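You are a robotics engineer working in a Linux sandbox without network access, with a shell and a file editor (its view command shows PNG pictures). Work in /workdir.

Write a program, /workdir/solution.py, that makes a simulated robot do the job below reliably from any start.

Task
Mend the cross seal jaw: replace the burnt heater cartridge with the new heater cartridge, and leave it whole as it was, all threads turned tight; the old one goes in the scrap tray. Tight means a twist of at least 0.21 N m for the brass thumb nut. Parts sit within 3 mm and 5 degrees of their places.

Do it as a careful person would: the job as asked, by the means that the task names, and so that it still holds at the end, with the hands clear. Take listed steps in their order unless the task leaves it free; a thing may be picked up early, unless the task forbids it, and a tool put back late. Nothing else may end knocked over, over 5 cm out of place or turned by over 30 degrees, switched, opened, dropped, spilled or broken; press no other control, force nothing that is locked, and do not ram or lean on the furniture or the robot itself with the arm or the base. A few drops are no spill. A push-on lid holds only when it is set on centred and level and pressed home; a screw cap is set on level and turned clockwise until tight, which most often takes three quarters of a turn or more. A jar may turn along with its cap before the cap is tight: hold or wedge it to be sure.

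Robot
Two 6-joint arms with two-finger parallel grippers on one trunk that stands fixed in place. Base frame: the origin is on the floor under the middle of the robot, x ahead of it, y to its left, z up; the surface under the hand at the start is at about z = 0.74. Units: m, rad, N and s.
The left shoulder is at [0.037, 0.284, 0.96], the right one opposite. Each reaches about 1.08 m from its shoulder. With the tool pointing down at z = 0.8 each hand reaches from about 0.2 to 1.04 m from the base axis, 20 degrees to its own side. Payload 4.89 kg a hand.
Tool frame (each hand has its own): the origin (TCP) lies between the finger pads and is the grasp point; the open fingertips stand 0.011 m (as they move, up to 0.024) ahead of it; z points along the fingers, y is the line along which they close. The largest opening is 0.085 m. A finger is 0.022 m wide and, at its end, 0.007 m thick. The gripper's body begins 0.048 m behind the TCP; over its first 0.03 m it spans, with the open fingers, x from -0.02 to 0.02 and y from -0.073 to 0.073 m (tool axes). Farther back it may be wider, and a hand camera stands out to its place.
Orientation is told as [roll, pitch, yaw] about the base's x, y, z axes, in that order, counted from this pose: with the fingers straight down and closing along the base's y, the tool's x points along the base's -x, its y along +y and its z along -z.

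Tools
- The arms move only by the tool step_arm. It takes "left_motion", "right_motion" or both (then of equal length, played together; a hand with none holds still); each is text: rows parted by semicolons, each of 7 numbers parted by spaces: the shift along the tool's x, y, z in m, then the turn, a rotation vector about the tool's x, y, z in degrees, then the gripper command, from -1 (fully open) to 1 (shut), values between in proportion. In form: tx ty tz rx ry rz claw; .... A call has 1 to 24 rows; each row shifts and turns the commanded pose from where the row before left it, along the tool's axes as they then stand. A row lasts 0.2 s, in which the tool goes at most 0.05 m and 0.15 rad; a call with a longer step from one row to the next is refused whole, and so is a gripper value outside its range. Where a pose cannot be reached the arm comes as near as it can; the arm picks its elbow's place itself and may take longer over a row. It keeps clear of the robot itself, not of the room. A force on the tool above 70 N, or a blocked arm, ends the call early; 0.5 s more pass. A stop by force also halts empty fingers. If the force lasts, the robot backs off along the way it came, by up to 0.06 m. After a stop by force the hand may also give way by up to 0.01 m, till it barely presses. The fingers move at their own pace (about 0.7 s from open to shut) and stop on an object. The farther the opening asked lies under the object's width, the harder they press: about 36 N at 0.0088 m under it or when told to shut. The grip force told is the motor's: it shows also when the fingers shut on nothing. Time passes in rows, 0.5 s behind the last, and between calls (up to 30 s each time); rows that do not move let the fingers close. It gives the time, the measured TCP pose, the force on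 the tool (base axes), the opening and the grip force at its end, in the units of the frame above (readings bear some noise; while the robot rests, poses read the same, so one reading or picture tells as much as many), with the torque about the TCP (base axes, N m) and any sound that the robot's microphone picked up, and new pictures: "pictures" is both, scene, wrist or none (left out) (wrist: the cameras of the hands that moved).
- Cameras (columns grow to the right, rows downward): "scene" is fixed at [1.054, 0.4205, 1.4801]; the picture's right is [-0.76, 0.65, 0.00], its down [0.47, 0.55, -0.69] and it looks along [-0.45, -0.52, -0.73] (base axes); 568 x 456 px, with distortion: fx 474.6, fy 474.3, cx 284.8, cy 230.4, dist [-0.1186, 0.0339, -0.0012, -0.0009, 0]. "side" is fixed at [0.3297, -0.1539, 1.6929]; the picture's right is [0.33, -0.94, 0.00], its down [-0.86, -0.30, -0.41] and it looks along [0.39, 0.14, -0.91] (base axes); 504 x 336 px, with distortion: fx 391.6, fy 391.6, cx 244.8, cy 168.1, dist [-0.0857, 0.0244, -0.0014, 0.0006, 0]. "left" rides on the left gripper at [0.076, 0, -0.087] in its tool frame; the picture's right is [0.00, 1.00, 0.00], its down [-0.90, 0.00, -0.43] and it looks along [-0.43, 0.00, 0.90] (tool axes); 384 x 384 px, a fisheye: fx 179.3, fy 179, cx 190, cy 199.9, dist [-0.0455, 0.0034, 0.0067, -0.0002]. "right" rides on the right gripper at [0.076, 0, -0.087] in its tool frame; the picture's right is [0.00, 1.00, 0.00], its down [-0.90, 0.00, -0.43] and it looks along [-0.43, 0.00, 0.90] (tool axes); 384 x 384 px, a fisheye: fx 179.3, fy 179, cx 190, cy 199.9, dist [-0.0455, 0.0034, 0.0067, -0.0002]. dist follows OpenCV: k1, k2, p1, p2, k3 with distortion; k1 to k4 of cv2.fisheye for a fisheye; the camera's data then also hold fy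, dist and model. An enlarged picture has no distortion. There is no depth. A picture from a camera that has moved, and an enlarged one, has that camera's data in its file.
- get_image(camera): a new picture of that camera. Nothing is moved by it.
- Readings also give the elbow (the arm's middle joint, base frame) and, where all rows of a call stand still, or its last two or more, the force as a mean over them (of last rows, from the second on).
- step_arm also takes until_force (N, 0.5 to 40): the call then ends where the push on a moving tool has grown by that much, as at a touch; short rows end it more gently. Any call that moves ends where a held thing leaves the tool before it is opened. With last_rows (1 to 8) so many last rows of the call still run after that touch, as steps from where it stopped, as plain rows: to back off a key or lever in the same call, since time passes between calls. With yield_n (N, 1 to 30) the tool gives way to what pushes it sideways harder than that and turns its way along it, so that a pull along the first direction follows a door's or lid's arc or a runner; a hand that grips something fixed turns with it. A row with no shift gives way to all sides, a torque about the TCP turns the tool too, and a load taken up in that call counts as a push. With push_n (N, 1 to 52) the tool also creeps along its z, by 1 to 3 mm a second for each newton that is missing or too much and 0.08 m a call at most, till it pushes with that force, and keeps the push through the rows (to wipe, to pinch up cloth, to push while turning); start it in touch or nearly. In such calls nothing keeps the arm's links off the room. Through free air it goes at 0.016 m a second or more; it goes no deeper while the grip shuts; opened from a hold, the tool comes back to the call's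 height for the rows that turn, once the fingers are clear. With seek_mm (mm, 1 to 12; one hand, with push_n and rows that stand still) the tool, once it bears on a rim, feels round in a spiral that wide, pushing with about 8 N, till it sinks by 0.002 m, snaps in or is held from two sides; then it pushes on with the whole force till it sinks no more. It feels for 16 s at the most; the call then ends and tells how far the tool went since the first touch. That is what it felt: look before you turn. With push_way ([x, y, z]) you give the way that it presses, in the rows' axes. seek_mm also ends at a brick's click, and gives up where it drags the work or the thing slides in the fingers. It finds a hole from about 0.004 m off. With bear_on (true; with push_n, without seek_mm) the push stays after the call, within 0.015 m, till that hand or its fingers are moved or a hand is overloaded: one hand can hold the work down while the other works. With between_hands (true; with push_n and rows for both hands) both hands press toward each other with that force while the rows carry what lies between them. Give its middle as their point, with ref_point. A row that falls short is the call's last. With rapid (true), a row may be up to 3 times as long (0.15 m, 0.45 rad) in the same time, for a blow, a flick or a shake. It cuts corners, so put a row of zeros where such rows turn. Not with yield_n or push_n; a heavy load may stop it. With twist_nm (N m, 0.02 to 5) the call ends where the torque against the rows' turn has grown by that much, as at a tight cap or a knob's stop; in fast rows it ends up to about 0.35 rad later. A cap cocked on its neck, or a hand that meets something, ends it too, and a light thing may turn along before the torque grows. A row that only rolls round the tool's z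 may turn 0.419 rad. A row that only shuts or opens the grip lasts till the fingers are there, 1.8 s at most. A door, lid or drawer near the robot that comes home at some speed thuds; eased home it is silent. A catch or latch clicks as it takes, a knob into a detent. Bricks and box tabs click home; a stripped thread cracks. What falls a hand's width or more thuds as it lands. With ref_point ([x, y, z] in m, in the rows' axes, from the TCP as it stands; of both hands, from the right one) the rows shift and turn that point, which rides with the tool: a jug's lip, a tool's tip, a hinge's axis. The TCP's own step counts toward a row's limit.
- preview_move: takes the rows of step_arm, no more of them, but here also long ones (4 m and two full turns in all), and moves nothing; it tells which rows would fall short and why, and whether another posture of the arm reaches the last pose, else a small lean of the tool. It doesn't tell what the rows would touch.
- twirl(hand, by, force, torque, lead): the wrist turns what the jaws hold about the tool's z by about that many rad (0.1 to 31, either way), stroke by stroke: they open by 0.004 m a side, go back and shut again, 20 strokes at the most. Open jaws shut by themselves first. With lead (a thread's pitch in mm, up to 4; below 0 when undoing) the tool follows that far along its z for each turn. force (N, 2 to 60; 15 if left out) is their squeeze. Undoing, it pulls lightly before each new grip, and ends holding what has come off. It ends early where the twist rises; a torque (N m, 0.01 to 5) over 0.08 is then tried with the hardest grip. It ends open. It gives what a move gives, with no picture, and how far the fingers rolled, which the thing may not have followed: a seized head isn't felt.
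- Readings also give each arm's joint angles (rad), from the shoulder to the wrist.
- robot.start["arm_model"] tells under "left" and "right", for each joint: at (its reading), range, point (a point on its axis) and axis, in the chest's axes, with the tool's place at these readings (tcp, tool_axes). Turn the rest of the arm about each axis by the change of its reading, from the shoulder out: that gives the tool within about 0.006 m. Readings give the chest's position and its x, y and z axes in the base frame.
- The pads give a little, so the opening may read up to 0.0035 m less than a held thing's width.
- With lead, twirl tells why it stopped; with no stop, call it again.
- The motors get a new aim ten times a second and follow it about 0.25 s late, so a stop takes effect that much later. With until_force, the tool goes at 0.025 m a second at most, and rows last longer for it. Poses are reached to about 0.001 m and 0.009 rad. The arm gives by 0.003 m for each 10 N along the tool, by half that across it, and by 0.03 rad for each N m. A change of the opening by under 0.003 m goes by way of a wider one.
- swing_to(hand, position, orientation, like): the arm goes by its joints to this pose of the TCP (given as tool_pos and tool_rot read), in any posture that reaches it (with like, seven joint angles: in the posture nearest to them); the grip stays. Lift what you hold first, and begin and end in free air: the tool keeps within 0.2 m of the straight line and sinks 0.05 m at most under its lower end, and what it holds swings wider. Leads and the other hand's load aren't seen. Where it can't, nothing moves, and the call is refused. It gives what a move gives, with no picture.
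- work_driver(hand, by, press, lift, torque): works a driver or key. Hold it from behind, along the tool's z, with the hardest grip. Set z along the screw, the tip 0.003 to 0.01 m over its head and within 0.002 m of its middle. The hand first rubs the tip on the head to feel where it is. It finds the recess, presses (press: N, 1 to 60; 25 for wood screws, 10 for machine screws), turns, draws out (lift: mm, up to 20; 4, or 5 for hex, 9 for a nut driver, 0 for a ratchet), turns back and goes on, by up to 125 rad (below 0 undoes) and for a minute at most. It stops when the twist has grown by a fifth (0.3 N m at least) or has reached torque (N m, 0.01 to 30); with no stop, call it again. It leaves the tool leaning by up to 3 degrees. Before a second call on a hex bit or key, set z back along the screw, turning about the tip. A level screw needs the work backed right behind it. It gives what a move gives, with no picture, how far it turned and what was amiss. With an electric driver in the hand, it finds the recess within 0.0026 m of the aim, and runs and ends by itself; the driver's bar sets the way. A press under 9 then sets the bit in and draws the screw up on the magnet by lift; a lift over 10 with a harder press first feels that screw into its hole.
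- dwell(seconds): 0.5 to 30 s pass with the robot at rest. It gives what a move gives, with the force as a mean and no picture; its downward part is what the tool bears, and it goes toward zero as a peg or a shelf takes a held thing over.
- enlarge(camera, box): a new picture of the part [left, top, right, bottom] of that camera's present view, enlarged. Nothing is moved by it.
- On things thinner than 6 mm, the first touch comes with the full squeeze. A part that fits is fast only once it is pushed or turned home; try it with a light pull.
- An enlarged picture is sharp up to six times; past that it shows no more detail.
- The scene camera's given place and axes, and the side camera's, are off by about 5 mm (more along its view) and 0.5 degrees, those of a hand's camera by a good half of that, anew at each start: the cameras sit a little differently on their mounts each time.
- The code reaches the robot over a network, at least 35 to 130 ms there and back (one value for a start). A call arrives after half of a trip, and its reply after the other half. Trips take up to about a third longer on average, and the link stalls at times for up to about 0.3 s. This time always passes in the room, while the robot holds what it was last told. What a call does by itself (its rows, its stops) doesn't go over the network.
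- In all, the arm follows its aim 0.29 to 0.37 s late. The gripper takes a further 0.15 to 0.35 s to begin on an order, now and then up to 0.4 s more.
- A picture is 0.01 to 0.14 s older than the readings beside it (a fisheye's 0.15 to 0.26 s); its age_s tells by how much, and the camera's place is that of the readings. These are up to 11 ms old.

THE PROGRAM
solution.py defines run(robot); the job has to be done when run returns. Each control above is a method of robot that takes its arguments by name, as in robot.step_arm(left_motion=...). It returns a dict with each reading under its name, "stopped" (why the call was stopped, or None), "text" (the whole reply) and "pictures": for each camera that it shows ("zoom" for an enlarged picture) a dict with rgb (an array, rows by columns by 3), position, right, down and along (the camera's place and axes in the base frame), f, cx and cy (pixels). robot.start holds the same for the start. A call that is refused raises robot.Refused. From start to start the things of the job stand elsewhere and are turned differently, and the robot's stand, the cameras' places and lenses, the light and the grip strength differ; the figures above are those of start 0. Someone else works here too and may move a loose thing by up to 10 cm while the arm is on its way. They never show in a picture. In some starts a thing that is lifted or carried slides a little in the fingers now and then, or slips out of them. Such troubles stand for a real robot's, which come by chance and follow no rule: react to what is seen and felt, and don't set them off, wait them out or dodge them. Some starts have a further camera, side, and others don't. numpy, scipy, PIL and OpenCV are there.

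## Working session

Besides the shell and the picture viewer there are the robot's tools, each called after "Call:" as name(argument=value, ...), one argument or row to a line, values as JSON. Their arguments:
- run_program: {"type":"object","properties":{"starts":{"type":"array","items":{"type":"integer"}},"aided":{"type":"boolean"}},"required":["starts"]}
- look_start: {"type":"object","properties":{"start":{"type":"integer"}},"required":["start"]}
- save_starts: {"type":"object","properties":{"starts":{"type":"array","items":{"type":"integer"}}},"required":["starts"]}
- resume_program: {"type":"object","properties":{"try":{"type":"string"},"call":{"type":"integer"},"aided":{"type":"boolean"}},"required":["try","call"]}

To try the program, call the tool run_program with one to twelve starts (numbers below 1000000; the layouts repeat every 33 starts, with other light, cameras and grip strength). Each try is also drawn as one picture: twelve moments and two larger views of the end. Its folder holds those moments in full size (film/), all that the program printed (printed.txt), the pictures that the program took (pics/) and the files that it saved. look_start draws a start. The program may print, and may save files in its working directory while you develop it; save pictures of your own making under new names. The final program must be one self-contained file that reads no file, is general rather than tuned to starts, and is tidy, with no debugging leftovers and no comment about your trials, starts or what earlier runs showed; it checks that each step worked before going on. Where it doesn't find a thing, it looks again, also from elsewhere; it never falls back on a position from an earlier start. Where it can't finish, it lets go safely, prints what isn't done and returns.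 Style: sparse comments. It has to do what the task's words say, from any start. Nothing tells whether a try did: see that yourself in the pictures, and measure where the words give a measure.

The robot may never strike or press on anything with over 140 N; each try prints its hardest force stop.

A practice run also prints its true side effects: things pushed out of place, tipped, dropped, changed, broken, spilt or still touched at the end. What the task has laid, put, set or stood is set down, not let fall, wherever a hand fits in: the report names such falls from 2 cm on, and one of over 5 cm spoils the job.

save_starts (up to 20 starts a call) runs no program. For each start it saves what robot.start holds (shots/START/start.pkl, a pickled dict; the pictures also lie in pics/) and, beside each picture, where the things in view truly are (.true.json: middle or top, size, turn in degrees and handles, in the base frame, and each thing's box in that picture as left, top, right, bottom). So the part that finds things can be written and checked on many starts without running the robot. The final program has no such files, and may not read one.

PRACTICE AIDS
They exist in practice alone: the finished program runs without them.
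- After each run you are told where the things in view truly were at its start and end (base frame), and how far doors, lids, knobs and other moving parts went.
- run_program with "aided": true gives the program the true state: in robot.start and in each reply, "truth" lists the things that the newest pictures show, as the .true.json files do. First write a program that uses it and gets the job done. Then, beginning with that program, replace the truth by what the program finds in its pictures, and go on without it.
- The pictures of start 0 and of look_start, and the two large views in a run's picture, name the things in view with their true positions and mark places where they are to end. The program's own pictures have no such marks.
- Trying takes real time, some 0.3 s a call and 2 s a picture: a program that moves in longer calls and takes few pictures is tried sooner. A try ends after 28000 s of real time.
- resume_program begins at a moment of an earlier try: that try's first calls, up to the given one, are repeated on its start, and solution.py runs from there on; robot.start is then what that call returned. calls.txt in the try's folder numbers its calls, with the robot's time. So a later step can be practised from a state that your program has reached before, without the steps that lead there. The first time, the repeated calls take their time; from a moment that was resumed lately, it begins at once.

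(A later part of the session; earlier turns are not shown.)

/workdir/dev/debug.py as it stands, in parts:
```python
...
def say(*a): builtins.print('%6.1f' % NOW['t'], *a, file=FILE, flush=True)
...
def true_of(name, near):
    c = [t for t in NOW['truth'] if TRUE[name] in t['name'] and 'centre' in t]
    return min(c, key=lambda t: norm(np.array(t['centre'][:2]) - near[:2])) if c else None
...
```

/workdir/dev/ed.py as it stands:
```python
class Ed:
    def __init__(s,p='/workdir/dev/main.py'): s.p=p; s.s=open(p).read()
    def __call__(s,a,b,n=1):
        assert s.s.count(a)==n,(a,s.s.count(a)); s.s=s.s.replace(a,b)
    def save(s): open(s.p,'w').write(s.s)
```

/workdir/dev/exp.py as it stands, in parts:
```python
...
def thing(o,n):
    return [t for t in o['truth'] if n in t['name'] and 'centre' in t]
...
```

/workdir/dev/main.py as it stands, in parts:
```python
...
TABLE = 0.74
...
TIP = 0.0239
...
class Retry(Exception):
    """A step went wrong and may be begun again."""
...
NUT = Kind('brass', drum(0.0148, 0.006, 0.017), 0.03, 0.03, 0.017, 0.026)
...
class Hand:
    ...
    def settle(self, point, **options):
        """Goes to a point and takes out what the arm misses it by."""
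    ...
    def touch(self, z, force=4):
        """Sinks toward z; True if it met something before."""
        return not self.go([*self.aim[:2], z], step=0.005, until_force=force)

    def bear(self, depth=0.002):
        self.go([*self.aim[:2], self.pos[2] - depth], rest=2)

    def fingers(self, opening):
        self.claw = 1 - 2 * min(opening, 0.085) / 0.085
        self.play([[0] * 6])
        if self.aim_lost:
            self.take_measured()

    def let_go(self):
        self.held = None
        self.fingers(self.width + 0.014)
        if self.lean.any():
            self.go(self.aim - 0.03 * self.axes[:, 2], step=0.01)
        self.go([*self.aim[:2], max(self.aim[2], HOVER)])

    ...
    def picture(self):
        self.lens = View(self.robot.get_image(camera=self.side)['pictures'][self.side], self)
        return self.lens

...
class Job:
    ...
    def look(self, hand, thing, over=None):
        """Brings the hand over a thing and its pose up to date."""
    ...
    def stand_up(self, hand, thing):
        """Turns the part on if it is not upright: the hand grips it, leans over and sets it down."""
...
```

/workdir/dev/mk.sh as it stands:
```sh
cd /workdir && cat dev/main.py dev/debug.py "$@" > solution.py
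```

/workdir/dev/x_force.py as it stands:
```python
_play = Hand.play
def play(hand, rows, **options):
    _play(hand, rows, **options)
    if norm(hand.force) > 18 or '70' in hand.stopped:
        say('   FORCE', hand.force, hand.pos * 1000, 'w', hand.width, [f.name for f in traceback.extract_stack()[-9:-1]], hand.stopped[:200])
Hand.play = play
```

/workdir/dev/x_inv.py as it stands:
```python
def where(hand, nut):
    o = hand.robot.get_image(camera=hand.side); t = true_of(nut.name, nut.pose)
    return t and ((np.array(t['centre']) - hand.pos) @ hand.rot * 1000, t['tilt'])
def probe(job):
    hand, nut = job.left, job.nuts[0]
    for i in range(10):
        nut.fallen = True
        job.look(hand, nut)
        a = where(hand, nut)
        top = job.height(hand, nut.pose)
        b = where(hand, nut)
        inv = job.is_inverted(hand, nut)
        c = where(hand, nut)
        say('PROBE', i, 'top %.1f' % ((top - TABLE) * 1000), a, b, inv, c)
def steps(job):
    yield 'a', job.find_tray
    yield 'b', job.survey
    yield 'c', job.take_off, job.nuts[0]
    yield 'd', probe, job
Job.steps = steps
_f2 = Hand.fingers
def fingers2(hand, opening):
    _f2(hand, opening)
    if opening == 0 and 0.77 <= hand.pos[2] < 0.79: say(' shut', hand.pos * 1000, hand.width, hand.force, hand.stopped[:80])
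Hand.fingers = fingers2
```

Call:
run_program(
  starts=[2062,2064,2071],
  aided=true,
)

```text
start 2062: the program ran to its end; ended at 428 s after 269 calls; force stops 1, the hardest at 70 N; side effects: none; picture: runs/051_start2062/film.png
truly, at the start (base frame, m): spare jaw block middle [0.723, 0.235, 0.78], turned -65.0 degrees; new heater cartridge middle [0.903, 0.134, 0.746], turned 128.0 degrees; ribbed crimp bar middle [0.723, 0.235, 0.784], turned -65.0 degrees; ceramic bush middle [0.694, 0.296, 0.798], turned -65.0 degrees; ceramic bush middle [0.752, 0.173, 0.798], turned -65.0 degrees; brass thumb nut middle [0.694, 0.296, 0.814], turned -65.0 degrees; brass thumb nut middle [0.752, 0.173, 0.814], turned -65.0 degrees; scrap tray top [0.945, -0.2, 0.744], turned -90.0 degrees
truly, at the end (base frame, m): spare jaw block middle [0.723, 0.235, 0.78], turned -65.0 degrees; new heater cartridge middle [0.903, 0.134, 0.746], turned 128.0 degrees; ribbed crimp bar middle [0.723, 0.235, 0.784], turned -65.0 degrees; ceramic bush middle [0.694, 0.296, 0.798], turned -65.0 degrees; ceramic bush middle [0.752, 0.173, 0.798], turned -65.0 degrees; brass thumb nut middle [0.786, 0.346, 0.748], turned 16.0 degrees; brass thumb nut middle [0.752, 0.173, 0.814], turned -65.0 degrees; scrap tray top [0.945, -0.2, 0.744], turned -90.0 degrees
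Done: the new cartridge is in, both nuts are tight, the burnt one is in the scrap tray.

start 2064: the program ran to its end; ended at 426 s after 261 calls; force stops 0; side effects: none; picture: runs/051_start2064/film.png
truly, at the start (base frame, m): spare jaw block middle [0.705, 0.037, 0.78], turned -127.0 degrees; new heater cartridge middle [0.772, 0.215, 0.746], turned 7.0 degrees; ribbed crimp bar middle [0.705, 0.037, 0.784], turned -127.0 degrees; ceramic bush middle [0.746, 0.092, 0.798], turned -127.0 degrees; ceramic bush middle [0.665, -0.017, 0.798], turned -127.0 degrees; brass thumb nut middle [0.746, 0.092, 0.814], turned -127.0 degrees; brass thumb nut middle [0.665, -0.017, 0.814], turned -127.0 degrees; scrap tray top [0.745, -0.25, 0.744], turned -90.0 degrees; scrap tray middle [0.745, -0.25, 0.756], turned -90.0 degrees
truly, at the end (base frame, m): spare jaw block middle [0.705, 0.037, 0.78], turned -127.0 degrees; new heater cartridge middle [0.772, 0.215, 0.746], turned 7.0 degrees; ribbed crimp bar middle [0.705, 0.037, 0.784], turned -127.0 degrees; ceramic bush middle [0.746, 0.092, 0.798], turned -127.0 degrees; ceramic bush middle [0.665, -0.017, 0.798], turned -127.0 degrees; brass thumb nut middle [0.746, 0.092, 0.814], turned -127.0 degrees; brass thumb nut middle [0.607, -0.106, 0.748], turned 5.0 degrees; scrap tray top [0.745, -0.25, 0.744], turned -90.0 degrees; scrap tray middle [0.745, -0.25, 0.756], turned -90.0 degrees
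Done: the new cartridge is in, both nuts are tight, the burnt one is in the scrap tray.

start 2071: the program ran to its end; ended at 446 s after 262 calls; force stops 0; side effects: none; picture: runs/051_start2071/film.png
truly, at the start (base frame, m): spare jaw block middle [0.644, 0.0, 0.78], turned -37.0 degrees; new heater cartridge middle [0.669, 0.268, 0.746], turned -98.0 degrees; ribbed crimp bar middle [0.644, 0.0, 0.784], turned -37.0 degrees; ceramic bush middle [0.59, 0.041, 0.798], turned -37.0 degrees; ceramic bush middle [0.699, -0.041, 0.798], turned -37.0 degrees; brass thumb nut middle [0.59, 0.041, 0.814], turned -37.0 degrees; brass thumb nut middle [0.699, -0.041, 0.814], turned -37.0 degrees; scrap tray top [0.745, -0.25, 0.744], turned -90.0 degrees; scrap tray middle [0.745, -0.25, 0.756], turned -90.0 degrees
truly, at the end (base frame, m): spare jaw block middle [0.644, 0.0, 0.78], turned -37.0 degrees; new heater cartridge middle [0.669, 0.268, 0.746], turned -98.0 degrees; ribbed crimp bar middle [0.644, 0.0, 0.784], turned -37.0 degrees; ceramic bush middle [0.59, 0.041, 0.798], turned -37.0 degrees; ceramic bush middle [0.699, -0.041, 0.798], turned -37.0 degrees; brass thumb nut middle [0.511, 0.106, 0.748], turned 93.0 degrees; brass thumb nut middle [0.699, -0.041, 0.814], turned -37.0 degrees; scrap tray top [0.745, -0.25, 0.744], turned -90.0 degrees; scrap tray middle [0.745, -0.25, 0.756], turned -90.0 degrees
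Done: the new cartridge is in, both nuts are tight, the burnt one is in the scrap tray.
```

```bash
cd /workdir; cp dev/main.py solution.py; for d in runs/051_*; do echo "== $d"; sed -n '/== probe/,$p' $d/log.txt | grep -v " tap\| inverted" | cut -c1-200; done
```

```text
== runs/051_start2062
 154.7 == probe 
 156.3  see v17 thumb nut (0.790 0.340 68) q 1.00 moved 1.2 err [-0.1  0.3] 0.0 tilt 0 
 177.5  shut [791.1 339.5 775.2] 0.0301 [-0.2  0.2  0.3] 
 180.0 PROBE 0 top 16.9 (array([ -0.5,   0.4, 123.4]), 0) (array([  2.1,  -0. , 120.8]), 0) False (array([ -0.1,   2.4, 120.4]), 0)
 181.7  see v18 thumb nut (0.790 0.340 -21) q 1.00 moved 1.5 err [ 0.3 -0. ] 0.0 tilt 0 
 203.6    STOP stopped in row 1 (left hand): the held thing left the tool; the commanded pose is now the measured one
 203.6  shut [791.  339.  780.6] 0.0 [-0.2 -0.2  1.8] stopped in row 1 (left hand): the held thing left the tool; the commanded pose i
 206.1 PROBE 1 top 16.8 (array([  1. ,   1.6, 121.3]), 0) (array([  2.7,  -0.9, 121.6]), 0) True (array([ -0.2,  23.4, 120.5]), 0)
 208.8  see v19 thumb nut (0.771 0.348 93) q 0.48 moved 21.5 err [-0.5 -0. ] 0.0 tilt 0 REJECTED
 215.4  see v21 thumb nut (0.771 0.346 0) q 1.00 moved 0.9 err [ 0.2 -0.5] 0.0 tilt 0 
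 217.4  see v22 thumb nut (0.771 0.347 0) q 1.00 moved 0.4 err [-0.2 -0.4] 0.0 tilt 0 
 239.4  shut [771.6 346.7 777.1] 0.0302 [-0.2 -0.   0.3] 
 241.9 PROBE 2 top 17.0 (array([ -1.4,  -0.1, 120.9]), 0) (array([ -2.6,   3.3, 122.2]), 0) False (array([ -0.3,  -1.3, 122.7]), 0)
 244.2  see v23 thumb nut (0.771 0.346 89) q 1.00 moved 1.2 err [0.4 0.8] 0.0 tilt 0 
 265.2  shut [772.1 345.8 775.8] 0.0302 [0.2 0.1 0.4] 
 267.7 PROBE 3 top 16.9 (array([ -0. ,  -0.4, 122.8]), 0) (array([  1.5,  -1.2, 120.7]), 0) False (array([ -0.3,  -0.2, 121.9]), 0)
 270.0  see v24 thumb nut (0.771 0.346 0) q 1.00 moved 0.7 err [ 0.6 -0.4] 0.0 tilt 0 
 291.0  shut [771.  345.5 779.3] 0.027 [-0.3  0.2  1.1] 
 291.6    STOP stopped in row 1 (left hand): the force on the tool passed its limit at 70 N (the readings are from after the stop); the commanded pose is now the mea
 291.6    FORCE [-2.5 -0.8 12.1] [771.  345.3 781.2] w 0.0079 ['probe', 'g', 'is_inverted', 'let_go', 'let_go', 'fingers2', 'fingers', 'fingers'] stopped in row 1 (left hand): the force on the tool pa
 292.9 PROBE 4 top 16.8 (array([  0.8,  -0.4, 122.6]), 0) (array([ -0.3,  -4.1, 121.5]), 0) False (array([  1.8, -16.6, 123.3]), 0)
 295.2  see v25 thumb nut (0.788 0.345 89) q 1.00 moved 17.0 err [0.6 0. ] 0.0 tilt 0 
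 297.4  see v26 thumb nut (0.788 0.345 89) q 1.00 moved 0.2 err [ 0.7 -0.2] 0.0 tilt 0 
 318.6  shut [787.7 345.6 775.1] 0.0294 [-0.1 -0.2  0.1] 
 321.1 PROBE 5 top 16.7 (array([ -0.7,  -0.3, 121.2]), 0) (array([  1.8,   0.5, 121.6]), 0) False (array([  0.3,   0.8, 119.9]), 0)
 323.4  see v27 thumb nut (0.788 0.345 0) q 1.00 moved 0.7 err [-0.4 -0.5] 0.0 tilt 0 
 344.4  shut [786.9 344.9 776.4] 0.0292 [-0.  -0.1  0.1] 
 346.9 PROBE 6 top 16.9 (array([  0.1,   0.9, 119.8]), 0) (array([ -0.7,   2.4, 121.8]), 0) False (array([ -0.7,   0.3, 120.8]), 0)
 348.6  see v28 thumb nut (0.787 0.345 89) q 0.99 moved 0.2 err [0.9 0.1] 0.0 tilt 0 
 370.3  shut [786.9 345.6 775.5] 0.029 [0.1 0.3 0. ] 
 372.8 PROBE 7 top 17.0 (array([ -1.1,  -1.1, 120.6]), 0) (array([  1.1,  -1.8, 120.5]), 0) False (array([ -2.1,   0.2, 121.2]), 0)
 375.1  see v29 thumb nut (0.786 0.346 0) q 1.00 moved 0.5 err [ 0.6 -0.3] 0.0 tilt 0 
 396.0  shut [785.5 345.2 776.5] 0.0292 [-0.1  0.   0.3] 
 398.5 PROBE 8 top 17.0 (array([ -2.3,   0.2, 120.3]), 0) (array([  1.1,  -0.2, 121.5]), 0) False (array([ -2.1,   2.3, 121.4]), 0)
 400.2  see v30 thumb nut (0.786 0.346 89) q 0.99 moved 0.9 err [-0.1 -0.7] 0.0 tilt 0 
 421.8  shut [785.5 345.6 780.8] 0.0001 [-0.5  0.3  2. ] 
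 424.3 PROBE 9 top 16.9 (array([ -1.8,   0.9, 121.2]), 0) (array([ -1.1,   0.2, 122.4]), 0) True (array([ -1.8,   0.5, 122.7]), 0)
 424.3 == stand_back
 427.9 PRINT Done: the new cartridge is in, both nuts are tight, the burnt one is in the scrap tray.
== runs/051_start2064
 155.2 == probe 
 156.9  see v17 thumb nut (0.604 -0.102 68) q 1.00 moved 0.3 err [ 0.5 -0.6] 0.0 tilt 0 
 179.0  shut [ 604.4 -101.5  775.4] 0.0299 [0.1 0.1 0. ] 
 181.6 PROBE 0 top 16.9 (array([ -0. ,   0.8, 123.1]), 0) (array([ -0.2,   0.6, 122.7]), 0) False (array([ -0.8,   1.7, 121.7]), 0)
 183.9  see v18 thumb nut (0.605 -0.102 -21) q 1.00 moved 0.4 err [-0.8 -0.6] 0.0 tilt 0 
 205.3  shut [ 604.8 -102.5  776.2] 0.0299 [-0.1 -0.1  0.1] 
 207.9 PROBE 1 top 16.8 (array([  0. ,   1.4, 122.3]), 0) (array([  0.8,   1.2, 120.9]), 0) False (array([  0.5,   0.9, 122.4]), 0)
 210.2  see v19 thumb nut (0.605 -0.102 68) q 1.00 moved 0.7 err [-0.2 -0. ] 0.0 tilt 0 
 232.0  shut [ 605.9 -102.8  776.8] 0.03 [0.1 0.2 0.2] 
 234.6 PROBE 2 top 16.9 (array([ -0.2,   1.6, 121.7]), 0) (array([  0.3,  -0.5, 122.3]), 0) False (array([ -0.2,   0. , 120.5]), 0)
 236.3  see v20 thumb nut (0.605 -0.103 -21) q 1.00 moved 0.9 err [-0.1  0. ] 0.0 tilt 0 
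 258.4  shut [ 605.1 -103.8  775.4] 0.0299 [-0.1  0.   0.1] 
 260.9 PROBE 3 top 17.1 (array([  1. ,  -0. , 121.6]), 0) (array([ -0. ,   1. , 121.6]), 0) False (array([ -0.8,   0.4, 121.9]), 0)
 263.3  see v21 thumb nut (0.606 -0.103 68) q 1.00 moved 0.8 err [0.4 0.3] 0.0 tilt 0 
 284.4  shut [ 605.7 -104.1  777.8] 0.0297 [-0.2  0.3  0.2] 
 287.0 PROBE 4 top 16.9 (array([ -1. ,   0.6, 121.2]), 0) (array([ -0.3,   2.1, 122.5]), 0) False (array([  1.1,  -1.3, 123.8]), 0)
 289.3  see v22 thumb nut (0.605 -0.104 -21) q 1.00 moved 0.3 err [-0.4  0.1] 0.0 tilt 0 
 311.3  shut [ 605.7 -103.9  777.5] 0.0301 [-0.1 -0.1  0.3] 
 313.9 PROBE 5 top 16.9 (array([  1. ,  -0.7, 123.3]), 0) (array([  0.9,  -0.8, 122.1]), 0) False (array([ -0.4,   2.6, 121.5]), 0)
 316.2  see v23 thumb nut (0.606 -0.104 68) q 1.00 moved 0.1 err [0.1 0.4] 0.0 tilt 0 
 337.9  shut [ 605.7 -104.5  777.3] 0.03 [-0.1 -0.   0.4] 
 340.4 PROBE 6 top 16.8 (array([ -0.3,   2.6, 121.7]), 0) (array([  1.1,   0.3, 121.4]), 0) False (array([  0.4,   0.2, 122.5]), 0)
 342.7  see v24 thumb nut (0.606 -0.105 -21) q 1.00 moved 0.4 err [-1.2 -0.4] 0.0 tilt 0 
 364.1  shut [ 606.8 -104.9  777.1] 0.0301 [-0.   0.1  0.1] 
 366.8 PROBE 7 top 17.1 (array([  0.2,   0.4, 122.5]), 0) (array([  0.9,   1.1, 120.4]), 0) False (array([  0.5,   1.1, 121.9]), 0)
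 369.1  see v25 thumb nut (0.607 -0.105 68) q 1.00 moved 0.4 err [0.4 0.3] 0.0 tilt 0 
 390.7  shut [ 607.5 -105.5  777.9] 0.0301 [ 0.1 -0.2  0.2] 
 393.2 PROBE 8 top 16.8 (array([  0.4,   1. , 121.8]), 0) (array([ -0. ,   1.8, 122. ]), 0) False (array([  0.5,  -1.1, 121.9]), 0)
 395.6  see v26 thumb nut (0.607 -0.106 -21) q 1.00 moved 0.6 err [-0.3 -0.7] 0.0 tilt 0 
 417.4  shut [ 607.4 -105.6  777.1] 0.0297 [-0. -0.  0.] 
 420.1 PROBE 9 top 17.0 (array([  1.5,  -0.5, 122. ]), 0) (array([  1. ,  -1.9, 122.3]), 0) False (array([  0.4,  -0. , 121.5]), 0)
 420.1 == stand_back
 426.0 PRINT Done: the new cartridge is in, both nuts are tight, the burnt one is in the scrap tray.
== runs/051_start2071
 163.1 == probe 
 165.6  see v17 thumb nut (0.510 0.105 68) q 1.00 moved 0.9 err [0.7 0.8] 0.0 tilt 0 
 187.7  shut [511.1 105.5 777. ] 0.0301 [-0.1  0.2  0.1] 
 190.5 PROBE 0 top 16.7 (array([  0.5,   0.6, 122.9]), 0) (array([  0.2,   1.4, 122.6]), 0) False (array([  0. ,  -0.3, 121.7]), 0)
 192.3  see v18 thumb nut (0.511 0.106 -21) q 0.99 moved 0.6 err [0.6 0.5] 0.0 tilt 0 
 215.5  shut [511.1 105.8 776.3] 0.03 [-0.1 -0.1 -0. ] 
 218.2 PROBE 1 top 16.9 (array([  1.2,  -0.8, 122. ]), 0) (array([ -1.9,  -0.5, 123.1]), 0) False (array([ -0.4,   0.3, 121.2]), 0)
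 220.6  see v19 thumb nut (0.510 0.105 68) q 0.99 moved 1.0 err [0.9 0.5] 0.0 tilt 0 
 243.0  shut [511.4 106.  777.4] 0.0298 [-0.1  0.2  0.2] 
 245.7 PROBE 2 top 16.9 (array([ -0.2,   1.1, 121.4]), 0) (array([  1. ,   0.6, 121.1]), 0) False (array([  1.6,   0.8, 121. ]), 0)
 247.6  see v20 thumb nut (0.511 0.107 -21) q 0.99 moved 1.2 err [0.7 0.5] 0.0 tilt 0 
 270.4  shut [511.7 107.2 776.6] 0.0301 [-0.1  0.1  0.2] 
 273.1 PROBE 3 top 16.8 (array([  1.7,  -0.8, 121.2]), 0) (array([  0.3,   0. , 122.8]), 0) False (array([  1.4,   2.8, 121.1]), 0)
 275.0  see v21 thumb nut (0.511 0.106 68) q 0.99 moved 1.4 err [-0.   0.1] 0.0 tilt 0 
 297.9  shut [512.3 106.4 777.4] 0.0296 [0.1 0.  0.1] 
 300.9 PROBE 4 top 17.0 (array([  2.6,   3.3, 121.9]), 0) (array([  2.3,  -0.3, 122.1]), 0) False (array([  1.1,   1.8, 122.3]), 0)
 302.8  see v22 thumb nut (0.511 0.107 -21) q 0.99 moved 1.5 err [0.  0.1] 0.0 tilt 0 
 325.9  shut [511.7 107.4 776.1] 0.0293 [-0.2  0.1  0.6] 
 328.6 PROBE 5 top 17.0 (array([  2.2,   0.3, 122.1]), 0) (array([ -0.7,  -1.9, 120.7]), 0) False (array([  2.4,  -0.6, 122.1]), 0)
 331.0  see v23 thumb nut (0.511 0.106 68) q 0.99 moved 1.5 err [-0.1  0.3] 0.0 tilt 0 
 354.6  shut [511.8 106.  775.1] 0.0298 [-0.   0.3  0.3] 
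 357.3 PROBE 6 top 16.9 (array([  3.4,   0.7, 122.2]), 0) (array([  0.5,  -0.7, 122.1]), 0) False (array([  1.2,  -1.4, 120.1]), 0)
 359.2  see v24 thumb nut (0.511 0.106 -21) q 0.99 moved 1.3 err [0.6 0.2] 0.0 tilt 0 
 382.9  shut [511.5 106.5 777.3] 0.0295 [-0.2  0.1 -0.1] 
 385.7 PROBE 7 top 17.0 (array([  2.6,  -1. , 120.3]), 0) (array([ -0.7,   0.4, 120.7]), 0) False (array([  1. ,  -2.4, 122.5]), 0)
 388.1  see v25 thumb nut (0.510 0.105 68) q 0.99 moved 1.6 err [0.8 0.4] 0.0 tilt 0 
 410.8  shut [511.2 105.9 776.9] 0.0297 [-0.2 -0.1  0.3] 
 413.6 PROBE 8 top 16.8 (array([  1.6,  -0.9, 121.5]), 0) (array([  1.1,  -1. , 122.1]), 0) False (array([ -0. ,   1. , 121.7]), 0)
 415.4  see v26 thumb nut (0.511 0.106 -21) q 0.99 moved 0.7 err [0.5 0.2] 0.0 tilt 0 
 438.4  shut [511.3 106.8 776.3] 0.0295 [-0.2 -0.   0. ] 
 441.1 PROBE 9 top 16.9 (array([  0.7,  -0.3, 121.1]), 0) (array([  0.4,  -0.9, 119.9]), 0) False (array([ -0. ,  -1.1, 122.7]), 0)
 441.1 == stand_back
 446.1 PRINT Done: the new cartridge is in, both nuts are tight, the burnt one is in the scrap tray.
```

```bash
cd /workdir/dev; cp main.py main_v8.py
cat > /tmp/e.py <<'EOF'
from ed import Ed
rep=Ed()
rep('''        hand.touch(TABLE + TIP + 0.013)
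        hand.fingers(0)
        narrow, nut.pose = hand.width < 0.024, np.r_[hand.pos[:2], TABLE, hand.yaw]
        hand.let_go()
        return narrow
''','''        if hand.settle([*nut.pose[:2], TABLE + TIP + 0.012], step=0.005, until_force=4):
            hand.fingers(0)
        width, nut.pose = hand.width, np.r_[hand.pos[:2], TABLE, hand.yaw]
        hand.let_go()
        if not 0.01 < width < NUT.width + 0.004:
            raise Retry('the fingers missed the thumb nut')
        return width < 0.024
''')
rep.save()
EOF
PYTHONPATH=.:$PYTHONPATH python3 /tmp/e.py; diff main_v8.py main.py
cat > x_trace.py <<'EOF'
_go3 = Hand.go
def go3(hand, *a, **k):
    r = _go3(hand, *a, **k)
    names = [f.name for f in traceback.extract_stack()]
    if 'probe' in names and ('height' in names or 'is_inverted' in names): say('     go', names[-2], r, 'z %.1f' % (hand.pos[2] * 1000), 'pos-aim', (hand.pos - hand.aim) * 1000, 'F %.1f' % hand.force[2], hand.stopped[:170])
    return r
Hand.go = go3
EOF
cd /workdir; sh dev/mk.sh dev/x_force.py dev/x_inv.py dev/x_trace.py; cat dev/x_cycle.py | head -30
```

```text
900,902c900,902
<         hand.touch(TABLE + TIP + 0.013)
<         hand.fingers(0)
<         narrow, nut.pose = hand.width < 0.024, np.r_[hand.pos[:2], TABLE, hand.yaw]
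---
>         if hand.settle([*nut.pose[:2], TABLE + TIP + 0.012], step=0.005, until_force=4):
>             hand.fingers(0)
>         width, nut.pose = hand.width, np.r_[hand.pos[:2], TABLE, hand.yaw]
904c904,906
<         return narrow
---
>         if not 0.01 < width < NUT.width + 0.004:
>             raise Retry('the fingers missed the thumb nut')
>         return width < 0.024

def _run(robot):
    job = Job(robot); h = job.left
    job.attempt(job.survey)
    thing = job.nuts[0]
    job.attempt(job.take_off, thing)
    for k in range(16):
        h.picture(); t = true_of(thing.name, thing.pose)
        if t['tilt'] > 5: say('tumbled', t); break
        thing.pose = np.r_[t['centre'][:2], TABLE, nearest(np.radians(t['yaw'] + (0, 15, 0, 22)[k % 4]))]
        try:
            job.fetch(h, thing); w = h.width
            h.rise(0.0, rest=8)
            job.set_down(h, np.r_[thing.pose[:3], h.yaw])
            say('CYCLE', k, 'ok', w)
        except Retry as e:
            say('CYCLE', k, e, h.grasped); h.let_go()
    job.stand_back()
```

Call:
run_program(
  starts=[2062],
  aided=true,
)

```text
start 2062: the program ran to its end; ended at 438 s after 280 calls; force stops 0; side effects: none; picture: runs/052_start2062/film.png
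truly, at the start (base frame, m): spare jaw block middle [0.723, 0.235, 0.78], turned -65.0 degrees; new heater cartridge middle [0.903, 0.134, 0.746], turned 128.0 degrees; ribbed crimp bar middle [0.723, 0.235, 0.784], turned -65.0 degrees; ceramic bush middle [0.694, 0.296, 0.798], turned -65.0 degrees; ceramic bush middle [0.752, 0.173, 0.798], turned -65.0 degrees; brass thumb nut middle [0.694, 0.296, 0.814], turned -65.0 degrees; brass thumb nut middle [0.752, 0.173, 0.814], turned -65.0 degrees; scrap tray top [0.945, -0.2, 0.744], turned -90.0 degrees
truly, at the end (base frame, m): spare jaw block middle [0.723, 0.235, 0.78], turned -65.0 degrees; new heater cartridge middle [0.903, 0.134, 0.746], turned 128.0 degrees; ribbed crimp bar middle [0.723, 0.235, 0.784], turned -65.0 degrees; ceramic bush middle [0.694, 0.296, 0.798], turned -65.0 degrees; ceramic bush middle [0.752, 0.173, 0.798], turned -65.0 degrees; brass thumb nut middle [0.789, 0.339, 0.748], turned 44.0 degrees; brass thumb nut middle [0.752, 0.173, 0.814], turned -65.0 degrees; scrap tray top [0.945, -0.2, 0.744], turned -90.0 degrees
Done: the new cartridge is in, both nuts are tight, the burnt one is in the scrap tray.
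```

```bash
cd /workdir; cp dev/final_048.py solution.py; d=$(ls -d runs/052_*); sed -n '/== probe/,$p' $d/log.txt | grep -v " tap\| inverted" | cut -c1-250 | head -48; echo; grep " shut\|FORCE\|PRINT" $d/log.txt | cut -c1-120
```

```text
 154.8 == probe 
 157.0  see v17 thumb nut (0.790 0.341 68) q 1.00 moved 1.3 err [ 0.3 -0.1] 0.0 tilt 0 
 158.3      go travel True z 870.4 pos-aim [0.2 0.4 0.4] F -1.0 
 164.8      go touch False z 780.9 pos-aim [0.8 0.1 0. ] F 1.3 stopped in row 20 (left hand): the force on the tool changed by as much as was asked; the commanded pose now lies on the row's line, as far along as the tool got
 166.1      go bear True z 780.9 pos-aim [0.8 0.1 1.5] F 4.0 
 167.3      go height True z 868.5 pos-aim [ 1.   2.8 -1.5] F 0.1 
 170.9      go travel True z 869.5 pos-aim [ 0.1  0.8 -0.5] F -0.1 
 176.8      go settle True z 773.2 pos-aim [ 0.8 -0.3 -2.7] F 0.1 
 177.7      go settle True z 775.3 pos-aim [ 0.9 -0.3 -0.6] F 0.9 
 178.5      go settle True z 776.4 pos-aim [-0.4  0.5  0.5] F 0.4 
 179.4      go settle True z 776.3 pos-aim [-0.4  0.5  0.4] F -1.0 
 180.8  shut [789.9 340.2 776.5] 0.0299 [-0.1  0.2  0.1] 
 183.3      go let_go True z 870.6 pos-aim [1.6 2.2 0.6] F -0.7 
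 183.3 PROBE 0 top 17.0 (array([ -0.4,   1.1, 123.2]), 0) (array([  2.7,   0.3, 120.5]), 0) False (array([  0.7,  -2.9, 122.6]), 0)
 185.6  see v18 thumb nut (0.790 0.340 -21) q 1.00 moved 0.2 err [ 0.3 -0. ] 0.0 tilt 0 
 186.8      go travel True z 870.6 pos-aim [0.7 0.7 0.6] F -0.4 
 193.2      go touch False z 780.7 pos-aim [0.1 0.5 0. ] F 1.7 stopped in row 20 (left hand): the force on the tool changed by as much as was asked; the commanded pose now lies on the row's line, as far along as the tool got
 194.4      go bear True z 780.7 pos-aim [0.  0.9 1.5] F 3.8 
 195.7      go height True z 873.3 pos-aim [-3.2  0.4  3.3] F -0.7 
 199.0      go travel True z 870.9 pos-aim [-0.7 -0.   0.9] F -0.1 
 204.7      go settle True z 775.4 pos-aim [-0.6  0.3 -0.5] F 0.2 
 205.6      go settle True z 774.5 pos-aim [-0.7  0.3 -1.4] F -0.1 
 206.4      go settle True z 776.3 pos-aim [0.2 0.6 0.4] F 0.6 
 207.3      go settle True z 776.2 pos-aim [0.2 0.6 0.3] F 0.5 
 208.7  shut [789.9 340.5 775.2] 0.0301 [ 0.  -0.   0.1] 
 211.2      go let_go True z 871.1 pos-aim [ 0.7 -0.9  1.1] F -0.5 
 211.2 PROBE 1 top 16.8 (array([  0.4,  -1.9, 122.6]), 0) (array([ -3.2,   1.2, 125.3]), 0) False (array([ -0.6,   0.9, 123.1]), 0)
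 213.7  see v19 thumb nut (0.790 0.340 68) q 1.00 moved 0.4 err [-0.1  0.2] 0.0 tilt 0 
 214.9      go travel True z 870.2 pos-aim [0.9 0.1 0.2] F 0.6 
 221.6      go touch False z 780.7 pos-aim [ 0.1 -0.2  0. ] F 2.0 stopped in row 20 (left hand): the force on the tool changed by as much as was asked; the commanded pose now lies on the row's line, as far along as the tool got
 222.9      go bear True z 780.7 pos-aim [ 0.  -0.2  1.5] F 4.0 
 224.2      go height True z 869.2 pos-aim [-1.2 -2.5 -0.8] F -0.5 
 227.7      go travel True z 870.0 pos-aim [-0.4 -1.8  0. ] F -0.1 
 233.6      go settle True z 774.8 pos-aim [-0.9 -0.  -1.1] F 0.0 
 234.5      go settle True z 775.9 pos-aim [0.2 0.5 0. ] F 1.1 
 235.9  shut [790.1 340.6 776. ] 0.0301 [-0.   0.3 -0.1] 
 238.4      go let_go True z 872.5 pos-aim [ 1.4 -0.   2.5] F 0.1 
 238.4 PROBE 2 top 16.8 (array([  0.6,   0.6, 122.2]), 0) (array([ -2.7,  -0.1, 121.2]), 0) False (array([  1.4,  -0.3, 124.5]), 0)
 240.8  see v20 thumb nut (0.790 0.340 -21) q 1.00 moved 0.1 err [0.1 0.5] 0.0 tilt 0 
 242.0      go travel True z 872.4 pos-aim [1.  0.3 2.4] F 0.1 
 248.7      go touch False z 780.8 pos-aim [ 1.1 -1.4  0. ] F 0.1 stopped in row 20 (left hand): the force on the tool changed by as much as was asked; the commanded pose now lies on the row's line, as far along as the tool got
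 249.9      go bear True z 780.8 pos-aim [ 1.1 -1.4  1.5] F 4.2 
 251.2      go height True z 870.8 pos-aim [ 2.  -1.9  0.8] F 0.5 
 254.9      go travel True z 870.2 pos-aim [1.2 0.7 0.2] F -0.1 
 260.8      go settle True z 774.5 pos-aim [ 0.8  1.1 -1.4] F -0.1 
 261.6      go settle True z 775.8 pos-aim [ 1.3  0.  -0.1] F -0.1 
 262.5      go settle True z 775.6 pos-aim [ 0.2 -0.3 -0.3] F 0.8 
 264.6  shut [790.3 340.2 775.7] 0.03 [ 0.  -0.1  0.2] 

 180.8  shut [789.9 340.2 776.5] 0.0299 [-0.1  0.2  0.1] 
 208.7  shut [789.9 340.5 775.2] 0.0301 [ 0.  -0.   0.1] 
 235.9  shut [790.1 340.6 776. ] 0.0301 [-0.   0.3 -0.1] 
 264.6  shut [790.3 340.2 775.7] 0.03 [ 0.  -0.1  0.2] 
 291.7  shut [790.7 340.  775.7] 0.0301 [-0.3 -0.3  0.1] 
 319.2  shut [790.  340.  776.2] 0.0299 [-0.  -0.2  0.5] 
 347.1  shut [789.5 339.2 775.7] 0.03 [ 0.1 -0.1  0.4] 
 374.6  shut [789.3 339.8 776.8] 0.0299 [-0.1 -0.1  0.3] 
 402.1  shut [789.8 339.  776.5] 0.0294 [-0.1  0.  -0.1] 
 429.9  shut [789.5 338.8 776.3] 0.03 [ 0.1  0.2 -0.3] 
 438.3 PRINT Done: the new cartridge is in, both nuts are tight, the burnt one is in the scrap tray.
```

```bash
cd /workdir/dev
cat > /tmp/e.py <<'EOF'
from ed import Ed
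rep=Ed()
rep('''            hand.touch(max(point[2] - 0.003, TABLE + thing.kind.grip), 3)
            hand.bear(0)
''','''            if not hand.settle([*point[:2], max(point[2] - 0.003, TABLE + thing.kind.grip)], step=0.005, until_force=3):
                hand.bear(0)
''')
rep.save()
EOF
PYTHONPATH=.:$PYTHONPATH python3 /tmp/e.py; diff main_v8.py main.py
cat > x_inv2.py <<'EOF'
def tilt_of(hand, thing):
    hand.picture(); t = true_of(thing.name, thing.pose); return t and t['tilt']
def flip(job):
    hand, nut = job.left, job.nuts[0]
    real = Job.is_inverted
    Job.is_inverted = lambda *a: real(*a) or True
    try:
        for i in range(6):
            nut.fallen = True
            job.look(hand, nut)
            if tilt_of(hand, nut) > 170: break
            job.stand_up(hand, nut)
    finally:
        Job.is_inverted = real
def report(job):
    say('RESULT tilt', tilt_of(job.left, job.nuts[0]))
def steps(job):
    yield 'a', job.find_tray
    yield 'b', job.survey
    yield 'c', job.take_off, job.nuts[0]
    yield 'f', flip, job
    yield 'd', probe, job
    yield 'e', job.take_off, job.nuts[0]
    yield 'r', report, job
Job.steps = steps
EOF
cd /workdir; sh dev/mk.sh dev/x_force.py dev/x_inv.py dev/x_inv2.py
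```

```text
713,714c713,714
<             hand.touch(max(point[2] - 0.003, TABLE + thing.kind.grip), 3)
<             hand.bear(0)
---
>             if not hand.settle([*point[:2], max(point[2] - 0.003, TABLE + thing.kind.grip)], step=0.005, until_force=3):
>                 hand.bear(0)
900,902c900,902
<         hand.touch(TABLE + TIP + 0.013)
<         hand.fingers(0)
<         narrow, nut.pose = hand.width < 0.024, np.r_[hand.pos[:2], TABLE, hand.yaw]
---
>         if hand.settle([*nut.pose[:2], TABLE + TIP + 0.012], step=0.005, until_force=4):
>             hand.fingers(0)
>         width, nut.pose = hand.width, np.r_[hand.pos[:2], TABLE, hand.yaw]
904c904,906
<         return narrow
---
>         if not 0.01 < width < NUT.width + 0.004:
>             raise Retry('the fingers missed the thumb nut')
>         return width < 0.024
```

Call:
run_program(
  starts=[2062,2066,2069],
  aided=true,
)

```text
start 2062: the program ran to its end; ended at 783 s after 511 calls; force stops 0; side effects: none; picture: runs/053_start2062/film.png
truly, at the start (base frame, m): spare jaw block middle [0.723, 0.235, 0.78], turned -65.0 degrees; new heater cartridge middle [0.903, 0.134, 0.746], turned 128.0 degrees; ribbed crimp bar middle [0.723, 0.235, 0.784], turned -65.0 degrees; ceramic bush middle [0.694, 0.296, 0.798], turned -65.0 degrees; ceramic bush middle [0.752, 0.173, 0.798], turned -65.0 degrees; brass thumb nut middle [0.694, 0.296, 0.814], turned -65.0 degrees; brass thumb nut middle [0.752, 0.173, 0.814], turned -65.0 degrees; scrap tray top [0.945, -0.2, 0.744], turned -90.0 degrees
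truly, at the end (base frame, m): spare jaw block middle [0.723, 0.235, 0.78], turned -65.0 degrees; new heater cartridge middle [0.903, 0.134, 0.746], turned 128.0 degrees; ribbed crimp bar middle [0.723, 0.235, 0.784], turned -65.0 degrees; ceramic bush middle [0.694, 0.296, 0.798], turned -65.0 degrees; ceramic bush middle [0.752, 0.173, 0.798], turned -65.0 degrees; brass thumb nut middle [0.645, -0.101, 0.748], turned 123.0 degrees; brass thumb nut middle [0.752, 0.173, 0.814], turned -65.0 degrees; scrap tray top [0.945, -0.2, 0.744], turned -90.0 degrees
the thumb nut slipped out of the fingers; trying again
Done: the new cartridge is in, both nuts are tight, the burnt one is in the scrap tray.

start 2066: the program ran to its end; ended at 756 s after 483 calls; force stops 0; side effects: none; picture: runs/053_start2066/film.png
truly, at the start (base frame, m): spare jaw block middle [0.741, 0.053, 0.78], turned -140.0 degrees; new heater cartridge middle [0.646, 0.212, 0.746], turned -1.0 degrees; ribbed crimp bar middle [0.741, 0.053, 0.784], turned -140.0 degrees; ceramic bush middle [0.792, 0.097, 0.798], turned -140.0 degrees; ceramic bush middle [0.689, 0.009, 0.798], turned -140.0 degrees; brass thumb nut middle [0.792, 0.097, 0.814], turned -140.0 degrees; brass thumb nut middle [0.689, 0.009, 0.814], turned -140.0 degrees; scrap tray top [0.718, -0.17, 0.744], turned 11.0 degrees; scrap tray middle [0.718, -0.17, 0.756], turned 11.0 degrees
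truly, at the end (base frame, m): spare jaw block middle [0.741, 0.053, 0.78], turned -140.0 degrees; new heater cartridge middle [0.646, 0.212, 0.746], turned -1.0 degrees; ribbed crimp bar middle [0.741, 0.053, 0.784], turned -140.0 degrees; ceramic bush middle [0.792, 0.097, 0.798], turned -140.0 degrees; ceramic bush middle [0.689, 0.009, 0.798], turned -140.0 degrees; brass thumb nut middle [0.792, 0.097, 0.814], turned -140.0 degrees; brass thumb nut middle [0.5, -0.076, 0.748], turned -33.0 degrees; scrap tray top [0.718, -0.17, 0.744], turned 11.0 degrees; scrap tray middle [0.718, -0.17, 0.756], turned 11.0 degrees
Done: the new cartridge is in, both nuts are tight, the burnt one is in the scrap tray.

start 2069: the program ran to its end; ended at 388 s after 229 calls; force stops 0; side effects: none; picture: runs/053_start2069/film.png
truly, at the start (base frame, m): spare jaw block middle [0.728, 0.046, 0.78], turned -112.0 degrees; new heater cartridge middle [0.69, 0.255, 0.746], turned -131.0 degrees; ribbed crimp bar middle [0.728, 0.046, 0.784], turned -112.0 degrees; ceramic bush middle [0.754, 0.109, 0.798], turned -112.0 degrees; ceramic bush middle [0.703, -0.017, 0.798], turned -112.0 degrees; brass thumb nut middle [0.754, 0.109, 0.814], turned -112.0 degrees; brass thumb nut middle [0.703, -0.017, 0.814], turned -112.0 degrees; scrap tray top [0.745, -0.2, 0.744], turned -90.0 degrees; scrap tray middle [0.745, -0.2, 0.756], turned -90.0 degrees
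truly, at the end (base frame, m): 
the thumb nut slipped out of the fingers; trying again
CRASH TypeError: '>' not supported between instances of 'NoneType' and 'int'
```

```bash
cd /workdir; cp dev/final_048.py solution.py; for d in runs/053_*; do echo "== $d"; sed -n '/== flip/,$p' $d/log.txt | grep " shut\|FORCE\|PRINT\|RESULT\|stood\|==\|inverted" | cut -c1-150 | awk '/inverted/{printf " -> %s\n",$3; next}{printf "\n%s",$0}' | grep .; done
```

```text
== runs/053_start2062
 159.4 == flip 
 183.2  shut [649.9 390.3 775.8] 0.0299 [-0.1 -0.1  0.1]  -> False
 195.1  shut left [650.2 390.3 766.4] 0.0297 [-0.1 -0.  -0.1]
 221.0  shut left [644.1 -97.7 766.1] 0.03 [-0.1 -0.3  0.2]
 239.3  stood thumb nut fallen True [ 633.3 -108.1  736.    49.2] (array([ 640., -103.,  755.]), 90, 140.0)
 267.3  shut [ 642.9 -102.   773.3] 0.0288 [ 0.1 -0.2  0.1] 
 280.5  stood thumb nut fallen True [ 635.1 -107.5  736.    49.2] (array([ 641., -101.,  748.]), 180, 155.0)
 285.7 == probe 
 309.0  shut [ 639.3 -102.6  776.9] 0.0172 [ 0.1 -0.1  0.2]  -> True
 336.5  shut [ 637.8 -102.4  775.5] 0.0164 [-0.1  0.1  0.2]  -> True
 364.9  shut [ 636.7 -103.   776.4] 0.0161 [-0.1 -0.1  0.4]  -> True
 394.5  shut [ 636.2 -102.7  776.8] 0.0162 [ 0.2 -0.   0.4]  -> True
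 423.1  shut [ 634.5 -104.4  776. ] 0.0164 [-0.1 -0.1  0.1]  -> True
 451.8  shut [ 633.8 -103.3  775.8] 0.0166 [0.2 0.  0.4]  -> True
 479.1  shut [ 631.7 -104.9  776.1] 0.0164 [0.  0.1 0.2]  -> True
 505.4  shut [ 630.  -104.1  775.4] 0.0164 [0.3 0.  0.1]  -> True
 532.2  shut [ 628.5 -105.7  775.5] 0.0166 [0.1 0.3 0.3]  -> True
 561.2  shut [ 627.7 -105.2  776.3] 0.0168 [ 0.2 -0.   0.2]  -> True
 563.7 == take_off thumb nut
 591.0  shut [ 627.1 -107.   776.4] 0.0167 [0.  0.1 0.2]  -> True
 604.5  shut left [ 626.9 -107.9  767.2] 0.0297 [ 0.3 -0.1 -0.1]
 607.9 PRINT the thumb nut slipped out of the fingers; trying again
 632.9  shut [ 625.2 -104.6  776.9] 0.0175 [ 0.5 -0.3  0.4]  -> True
 646.2  shut left [ 624.9 -105.   767. ] 0.0291 [0.1 0.  0. ]
 667.8  shut left [643.7 -97.9 766.1] 0.0291 [-0.4  0.1  1.2]
 686.0  stood thumb nut fallen True [ 634.3 -109.1  736.    49.2] (array([ 640., -103.,  754.]), 90, 139.0)
 711.1  shut [ 637.5 -105.6  772.4] 0.0287 [-0.   0.3  0.2] 
 724.1  stood thumb nut fallen True [ 636.5 -107.1  736.    49.2] (array([645., -98., 748.]), 0, 122.0)
 751.2  shut [645.2 -98.5 775.8] 0.0291 [-0.2  0.2  0.1]  -> False
 753.7  stood thumb nut fallen False [645.2 -98.5 740.  -40.8] (array([645., -98., 748.]), 0, 123.0)
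 767.6  shut left [644.7 -98.9 765.8] 0.0288 [-0.1  0.1  0.2]
 777.4 == report 
 777.4 RESULT tilt 0
 777.4 == stand_back
 783.1 PRINT Done: the new cartridge is in, both nuts are tight, the burnt one is in the scrap tray.
== runs/053_start2066
 153.9 == flip 
 180.4  shut [610.4 -56.1 776.3] 0.0287 [-0.3  0.2  0.9]  -> False
 192.8  shut left [610.3 -56.3 766.4] 0.0289 [0.  0.3 0.1]
 218.9  shut left [498.7 -75.9 766.4] 0.0286 [-0.2 -0.4 -0. ]
 238.0  stood thumb nut fallen True [486.2 -88.  736.   42.2] (array([493., -82., 754.]), 90, 132.0)
 266.9  shut [495.  -79.2 773.6] 0.0286 [-0.1  0.   0.4] 
 281.0  stood thumb nut fallen True [487.4 -86.1 736.   42.2] (array([494., -80., 748.]), 180, -153.0)
 286.3 == probe 
 312.1  shut [492.8 -81.4 776. ] 0.0169 [0.  0.1 0.5]  -> True
 342.2  shut [490.9 -79.3 776.4] 0.0163 [0.  0.1 0.2]  -> True
 370.8  shut [489.3 -80.6 776.5] 0.0169 [0.  0.3 0.3]  -> True
 399.2  shut [488.1 -78.9 776. ] 0.0164 [ 0.1 -0.2  0.6]  -> True
 429.4  shut [486.  -79.8 776.3] 0.0165 [ 0.1 -0.2  0.2]  -> True
 456.4  shut [485.3 -78.5 776.1] 0.0163 [ 0.4 -0.1  0.3]  -> True
 484.0  shut [483.6 -79.6 775.8] 0.0162 [0.  0.  0.1]  -> True
 511.2  shut [482.8 -78.  775.8] 0.0163 [ 0.1 -0.2  0.2]  -> True
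 539.4  shut [481.1 -79.9 775.8] 0.0163 [0.2 0.1 0.1]  -> True
 567.7  shut [480.2 -77.9 775.8] 0.0166 [ 0.  -0.3  0.2]  -> True
 570.3 == take_off thumb nut
 597.2  shut [478.  -78.9 776.2] 0.0163 [0.2 0.1 0.1]  -> True
 610.0  shut left [478.  -79.1 766.2] 0.0295 [-0.1  0.2  0.1]
 635.5  shut left [497.1 -76.6 765.9] 0.0295 [0.1 0.1 1. ]
 653.8  stood thumb nut fallen True [485.8 -86.9 736.   42.2] (array([492., -81., 754.]), 90, -47.0)
 682.2  shut [489.2 -82.5 772.5] 0.0289 [-0.3 -0.1  0. ] 
 695.5  stood thumb nut fallen True [487.2 -84.8 736.   42.2] (array([499., -75., 748.]), 0, -32.0)
 724.7  shut [498.4 -75.3 775.6] 0.0291 [ 0.  -0.1  0.1]  -> False
 727.3  stood thumb nut fallen False [498.4 -75.3 740.  -47.8] (array([499., -76., 748.]), 0, -32.0)
 739.8  shut left [497.8 -75.9 765.4] 0.0288 [-0.1  0.1 -0.1]
 749.8 == report 
 749.8 RESULT tilt 0
 749.8 == stand_back
 755.6 PRINT Done: the new cartridge is in, both nuts are tight, the burnt one is in the scrap tray.
== runs/053_start2069
 164.0 == flip 
 192.0  shut [608.2  33.7 775.2] 0.0292 [0.1 0.1 0.1]  -> False
 204.6  shut left [608.4  33.5 765.8] 0.0294 [0.  0.3 0.1]
 234.2  shut left [512.9 -83.3 766. ] 0.0295 [ 0.  -0.2  0.4]
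 240.3 PRINT the thumb nut slipped out of the fingers; trying again
 274.4  shut [511.1 -74.5 777.2] 0.0293 [ 0.2  0.4 -0. ]  -> False
 289.0  shut left [511.  -74.  766.2] 0.0291 [-0.  -0.2  0.4]
 315.7  shut left [513.2 -80.5 766. ] 0.029 [-0.1 -0.1  0.2]
 335.9  stood thumb nut fallen True [501.5 -92.7 736.   42.9] (array([507., -87., 754.]), 90, 133.0)
 366.6  shut [509.8 -85.2 772.8] 0.029 [ 0.1  0.  -0. ] 
 381.9  stood thumb nut fallen True [503.2 -90.4 736.   42.9] None
    say('==', step.__name__, *[getattr(t, 'name', '') for t in a]); return _attempt(job, step, *a)
```

```bash
cd /workdir; tail -32 runs/053_start2069/log.txt | head -16 | cut -c1-200; ls runs/053_start2069/pics | grep png | tail -4
```

```text
 335.9  stood thumb nut fallen True [501.5 -92.7 736.   42.9] (array([507., -87., 754.]), 90, 133.0)
 339.2  see v23 thumb nut (0.509 -0.085 41) q 0.79 moved 10.5 err [-2.6  0.4] 0.0 tilt 90 
 341.7  see v24 thumb nut (0.509 -0.085 42) q 0.80 moved 0.2 err [-2.8  0.5] 0.0 tilt 90 
 352.4  tap 0.7691 None F [-0.9 -0.4  0.5]
 355.2  see v26 thumb nut (0.509 -0.085 40) q 0.79 moved 0.3 err [-3.   0.3] 0.0 tilt 90 
 366.6  shut [509.8 -85.2 772.8] 0.029 [ 0.1  0.  -0. ] 
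 368.2  lifted thumb nut w 0.029 off [ 0.3  0.  25.8] in hand [ 3.8 -0.5 18.7] tilt 90
 371.6    SLID thumb nut [ 3.5  0.1 17.9] -> [ 3.6  0.5 18.3] tilt 152 w 0.029
 381.9  down True (0.520 -0.075)
 381.9  stood thumb nut fallen True [503.2 -90.4 736.   42.9] None
 385.3  see v28 thumb nut (0.508 -0.085 42) q 0.99 moved 6.6  
 387.6  see v29 thumb nut (0.508 -0.085 42) q 1.00 moved 0.2  
 387.6 Traceback (most recent call last):
  File "solution.py", line 1244, in run
    try: _run(Spy(robot))
         ~~~~^^^^^^^^^^^^
264_left.png
266_zoom.png
268_zoom.png
269_left.png
```

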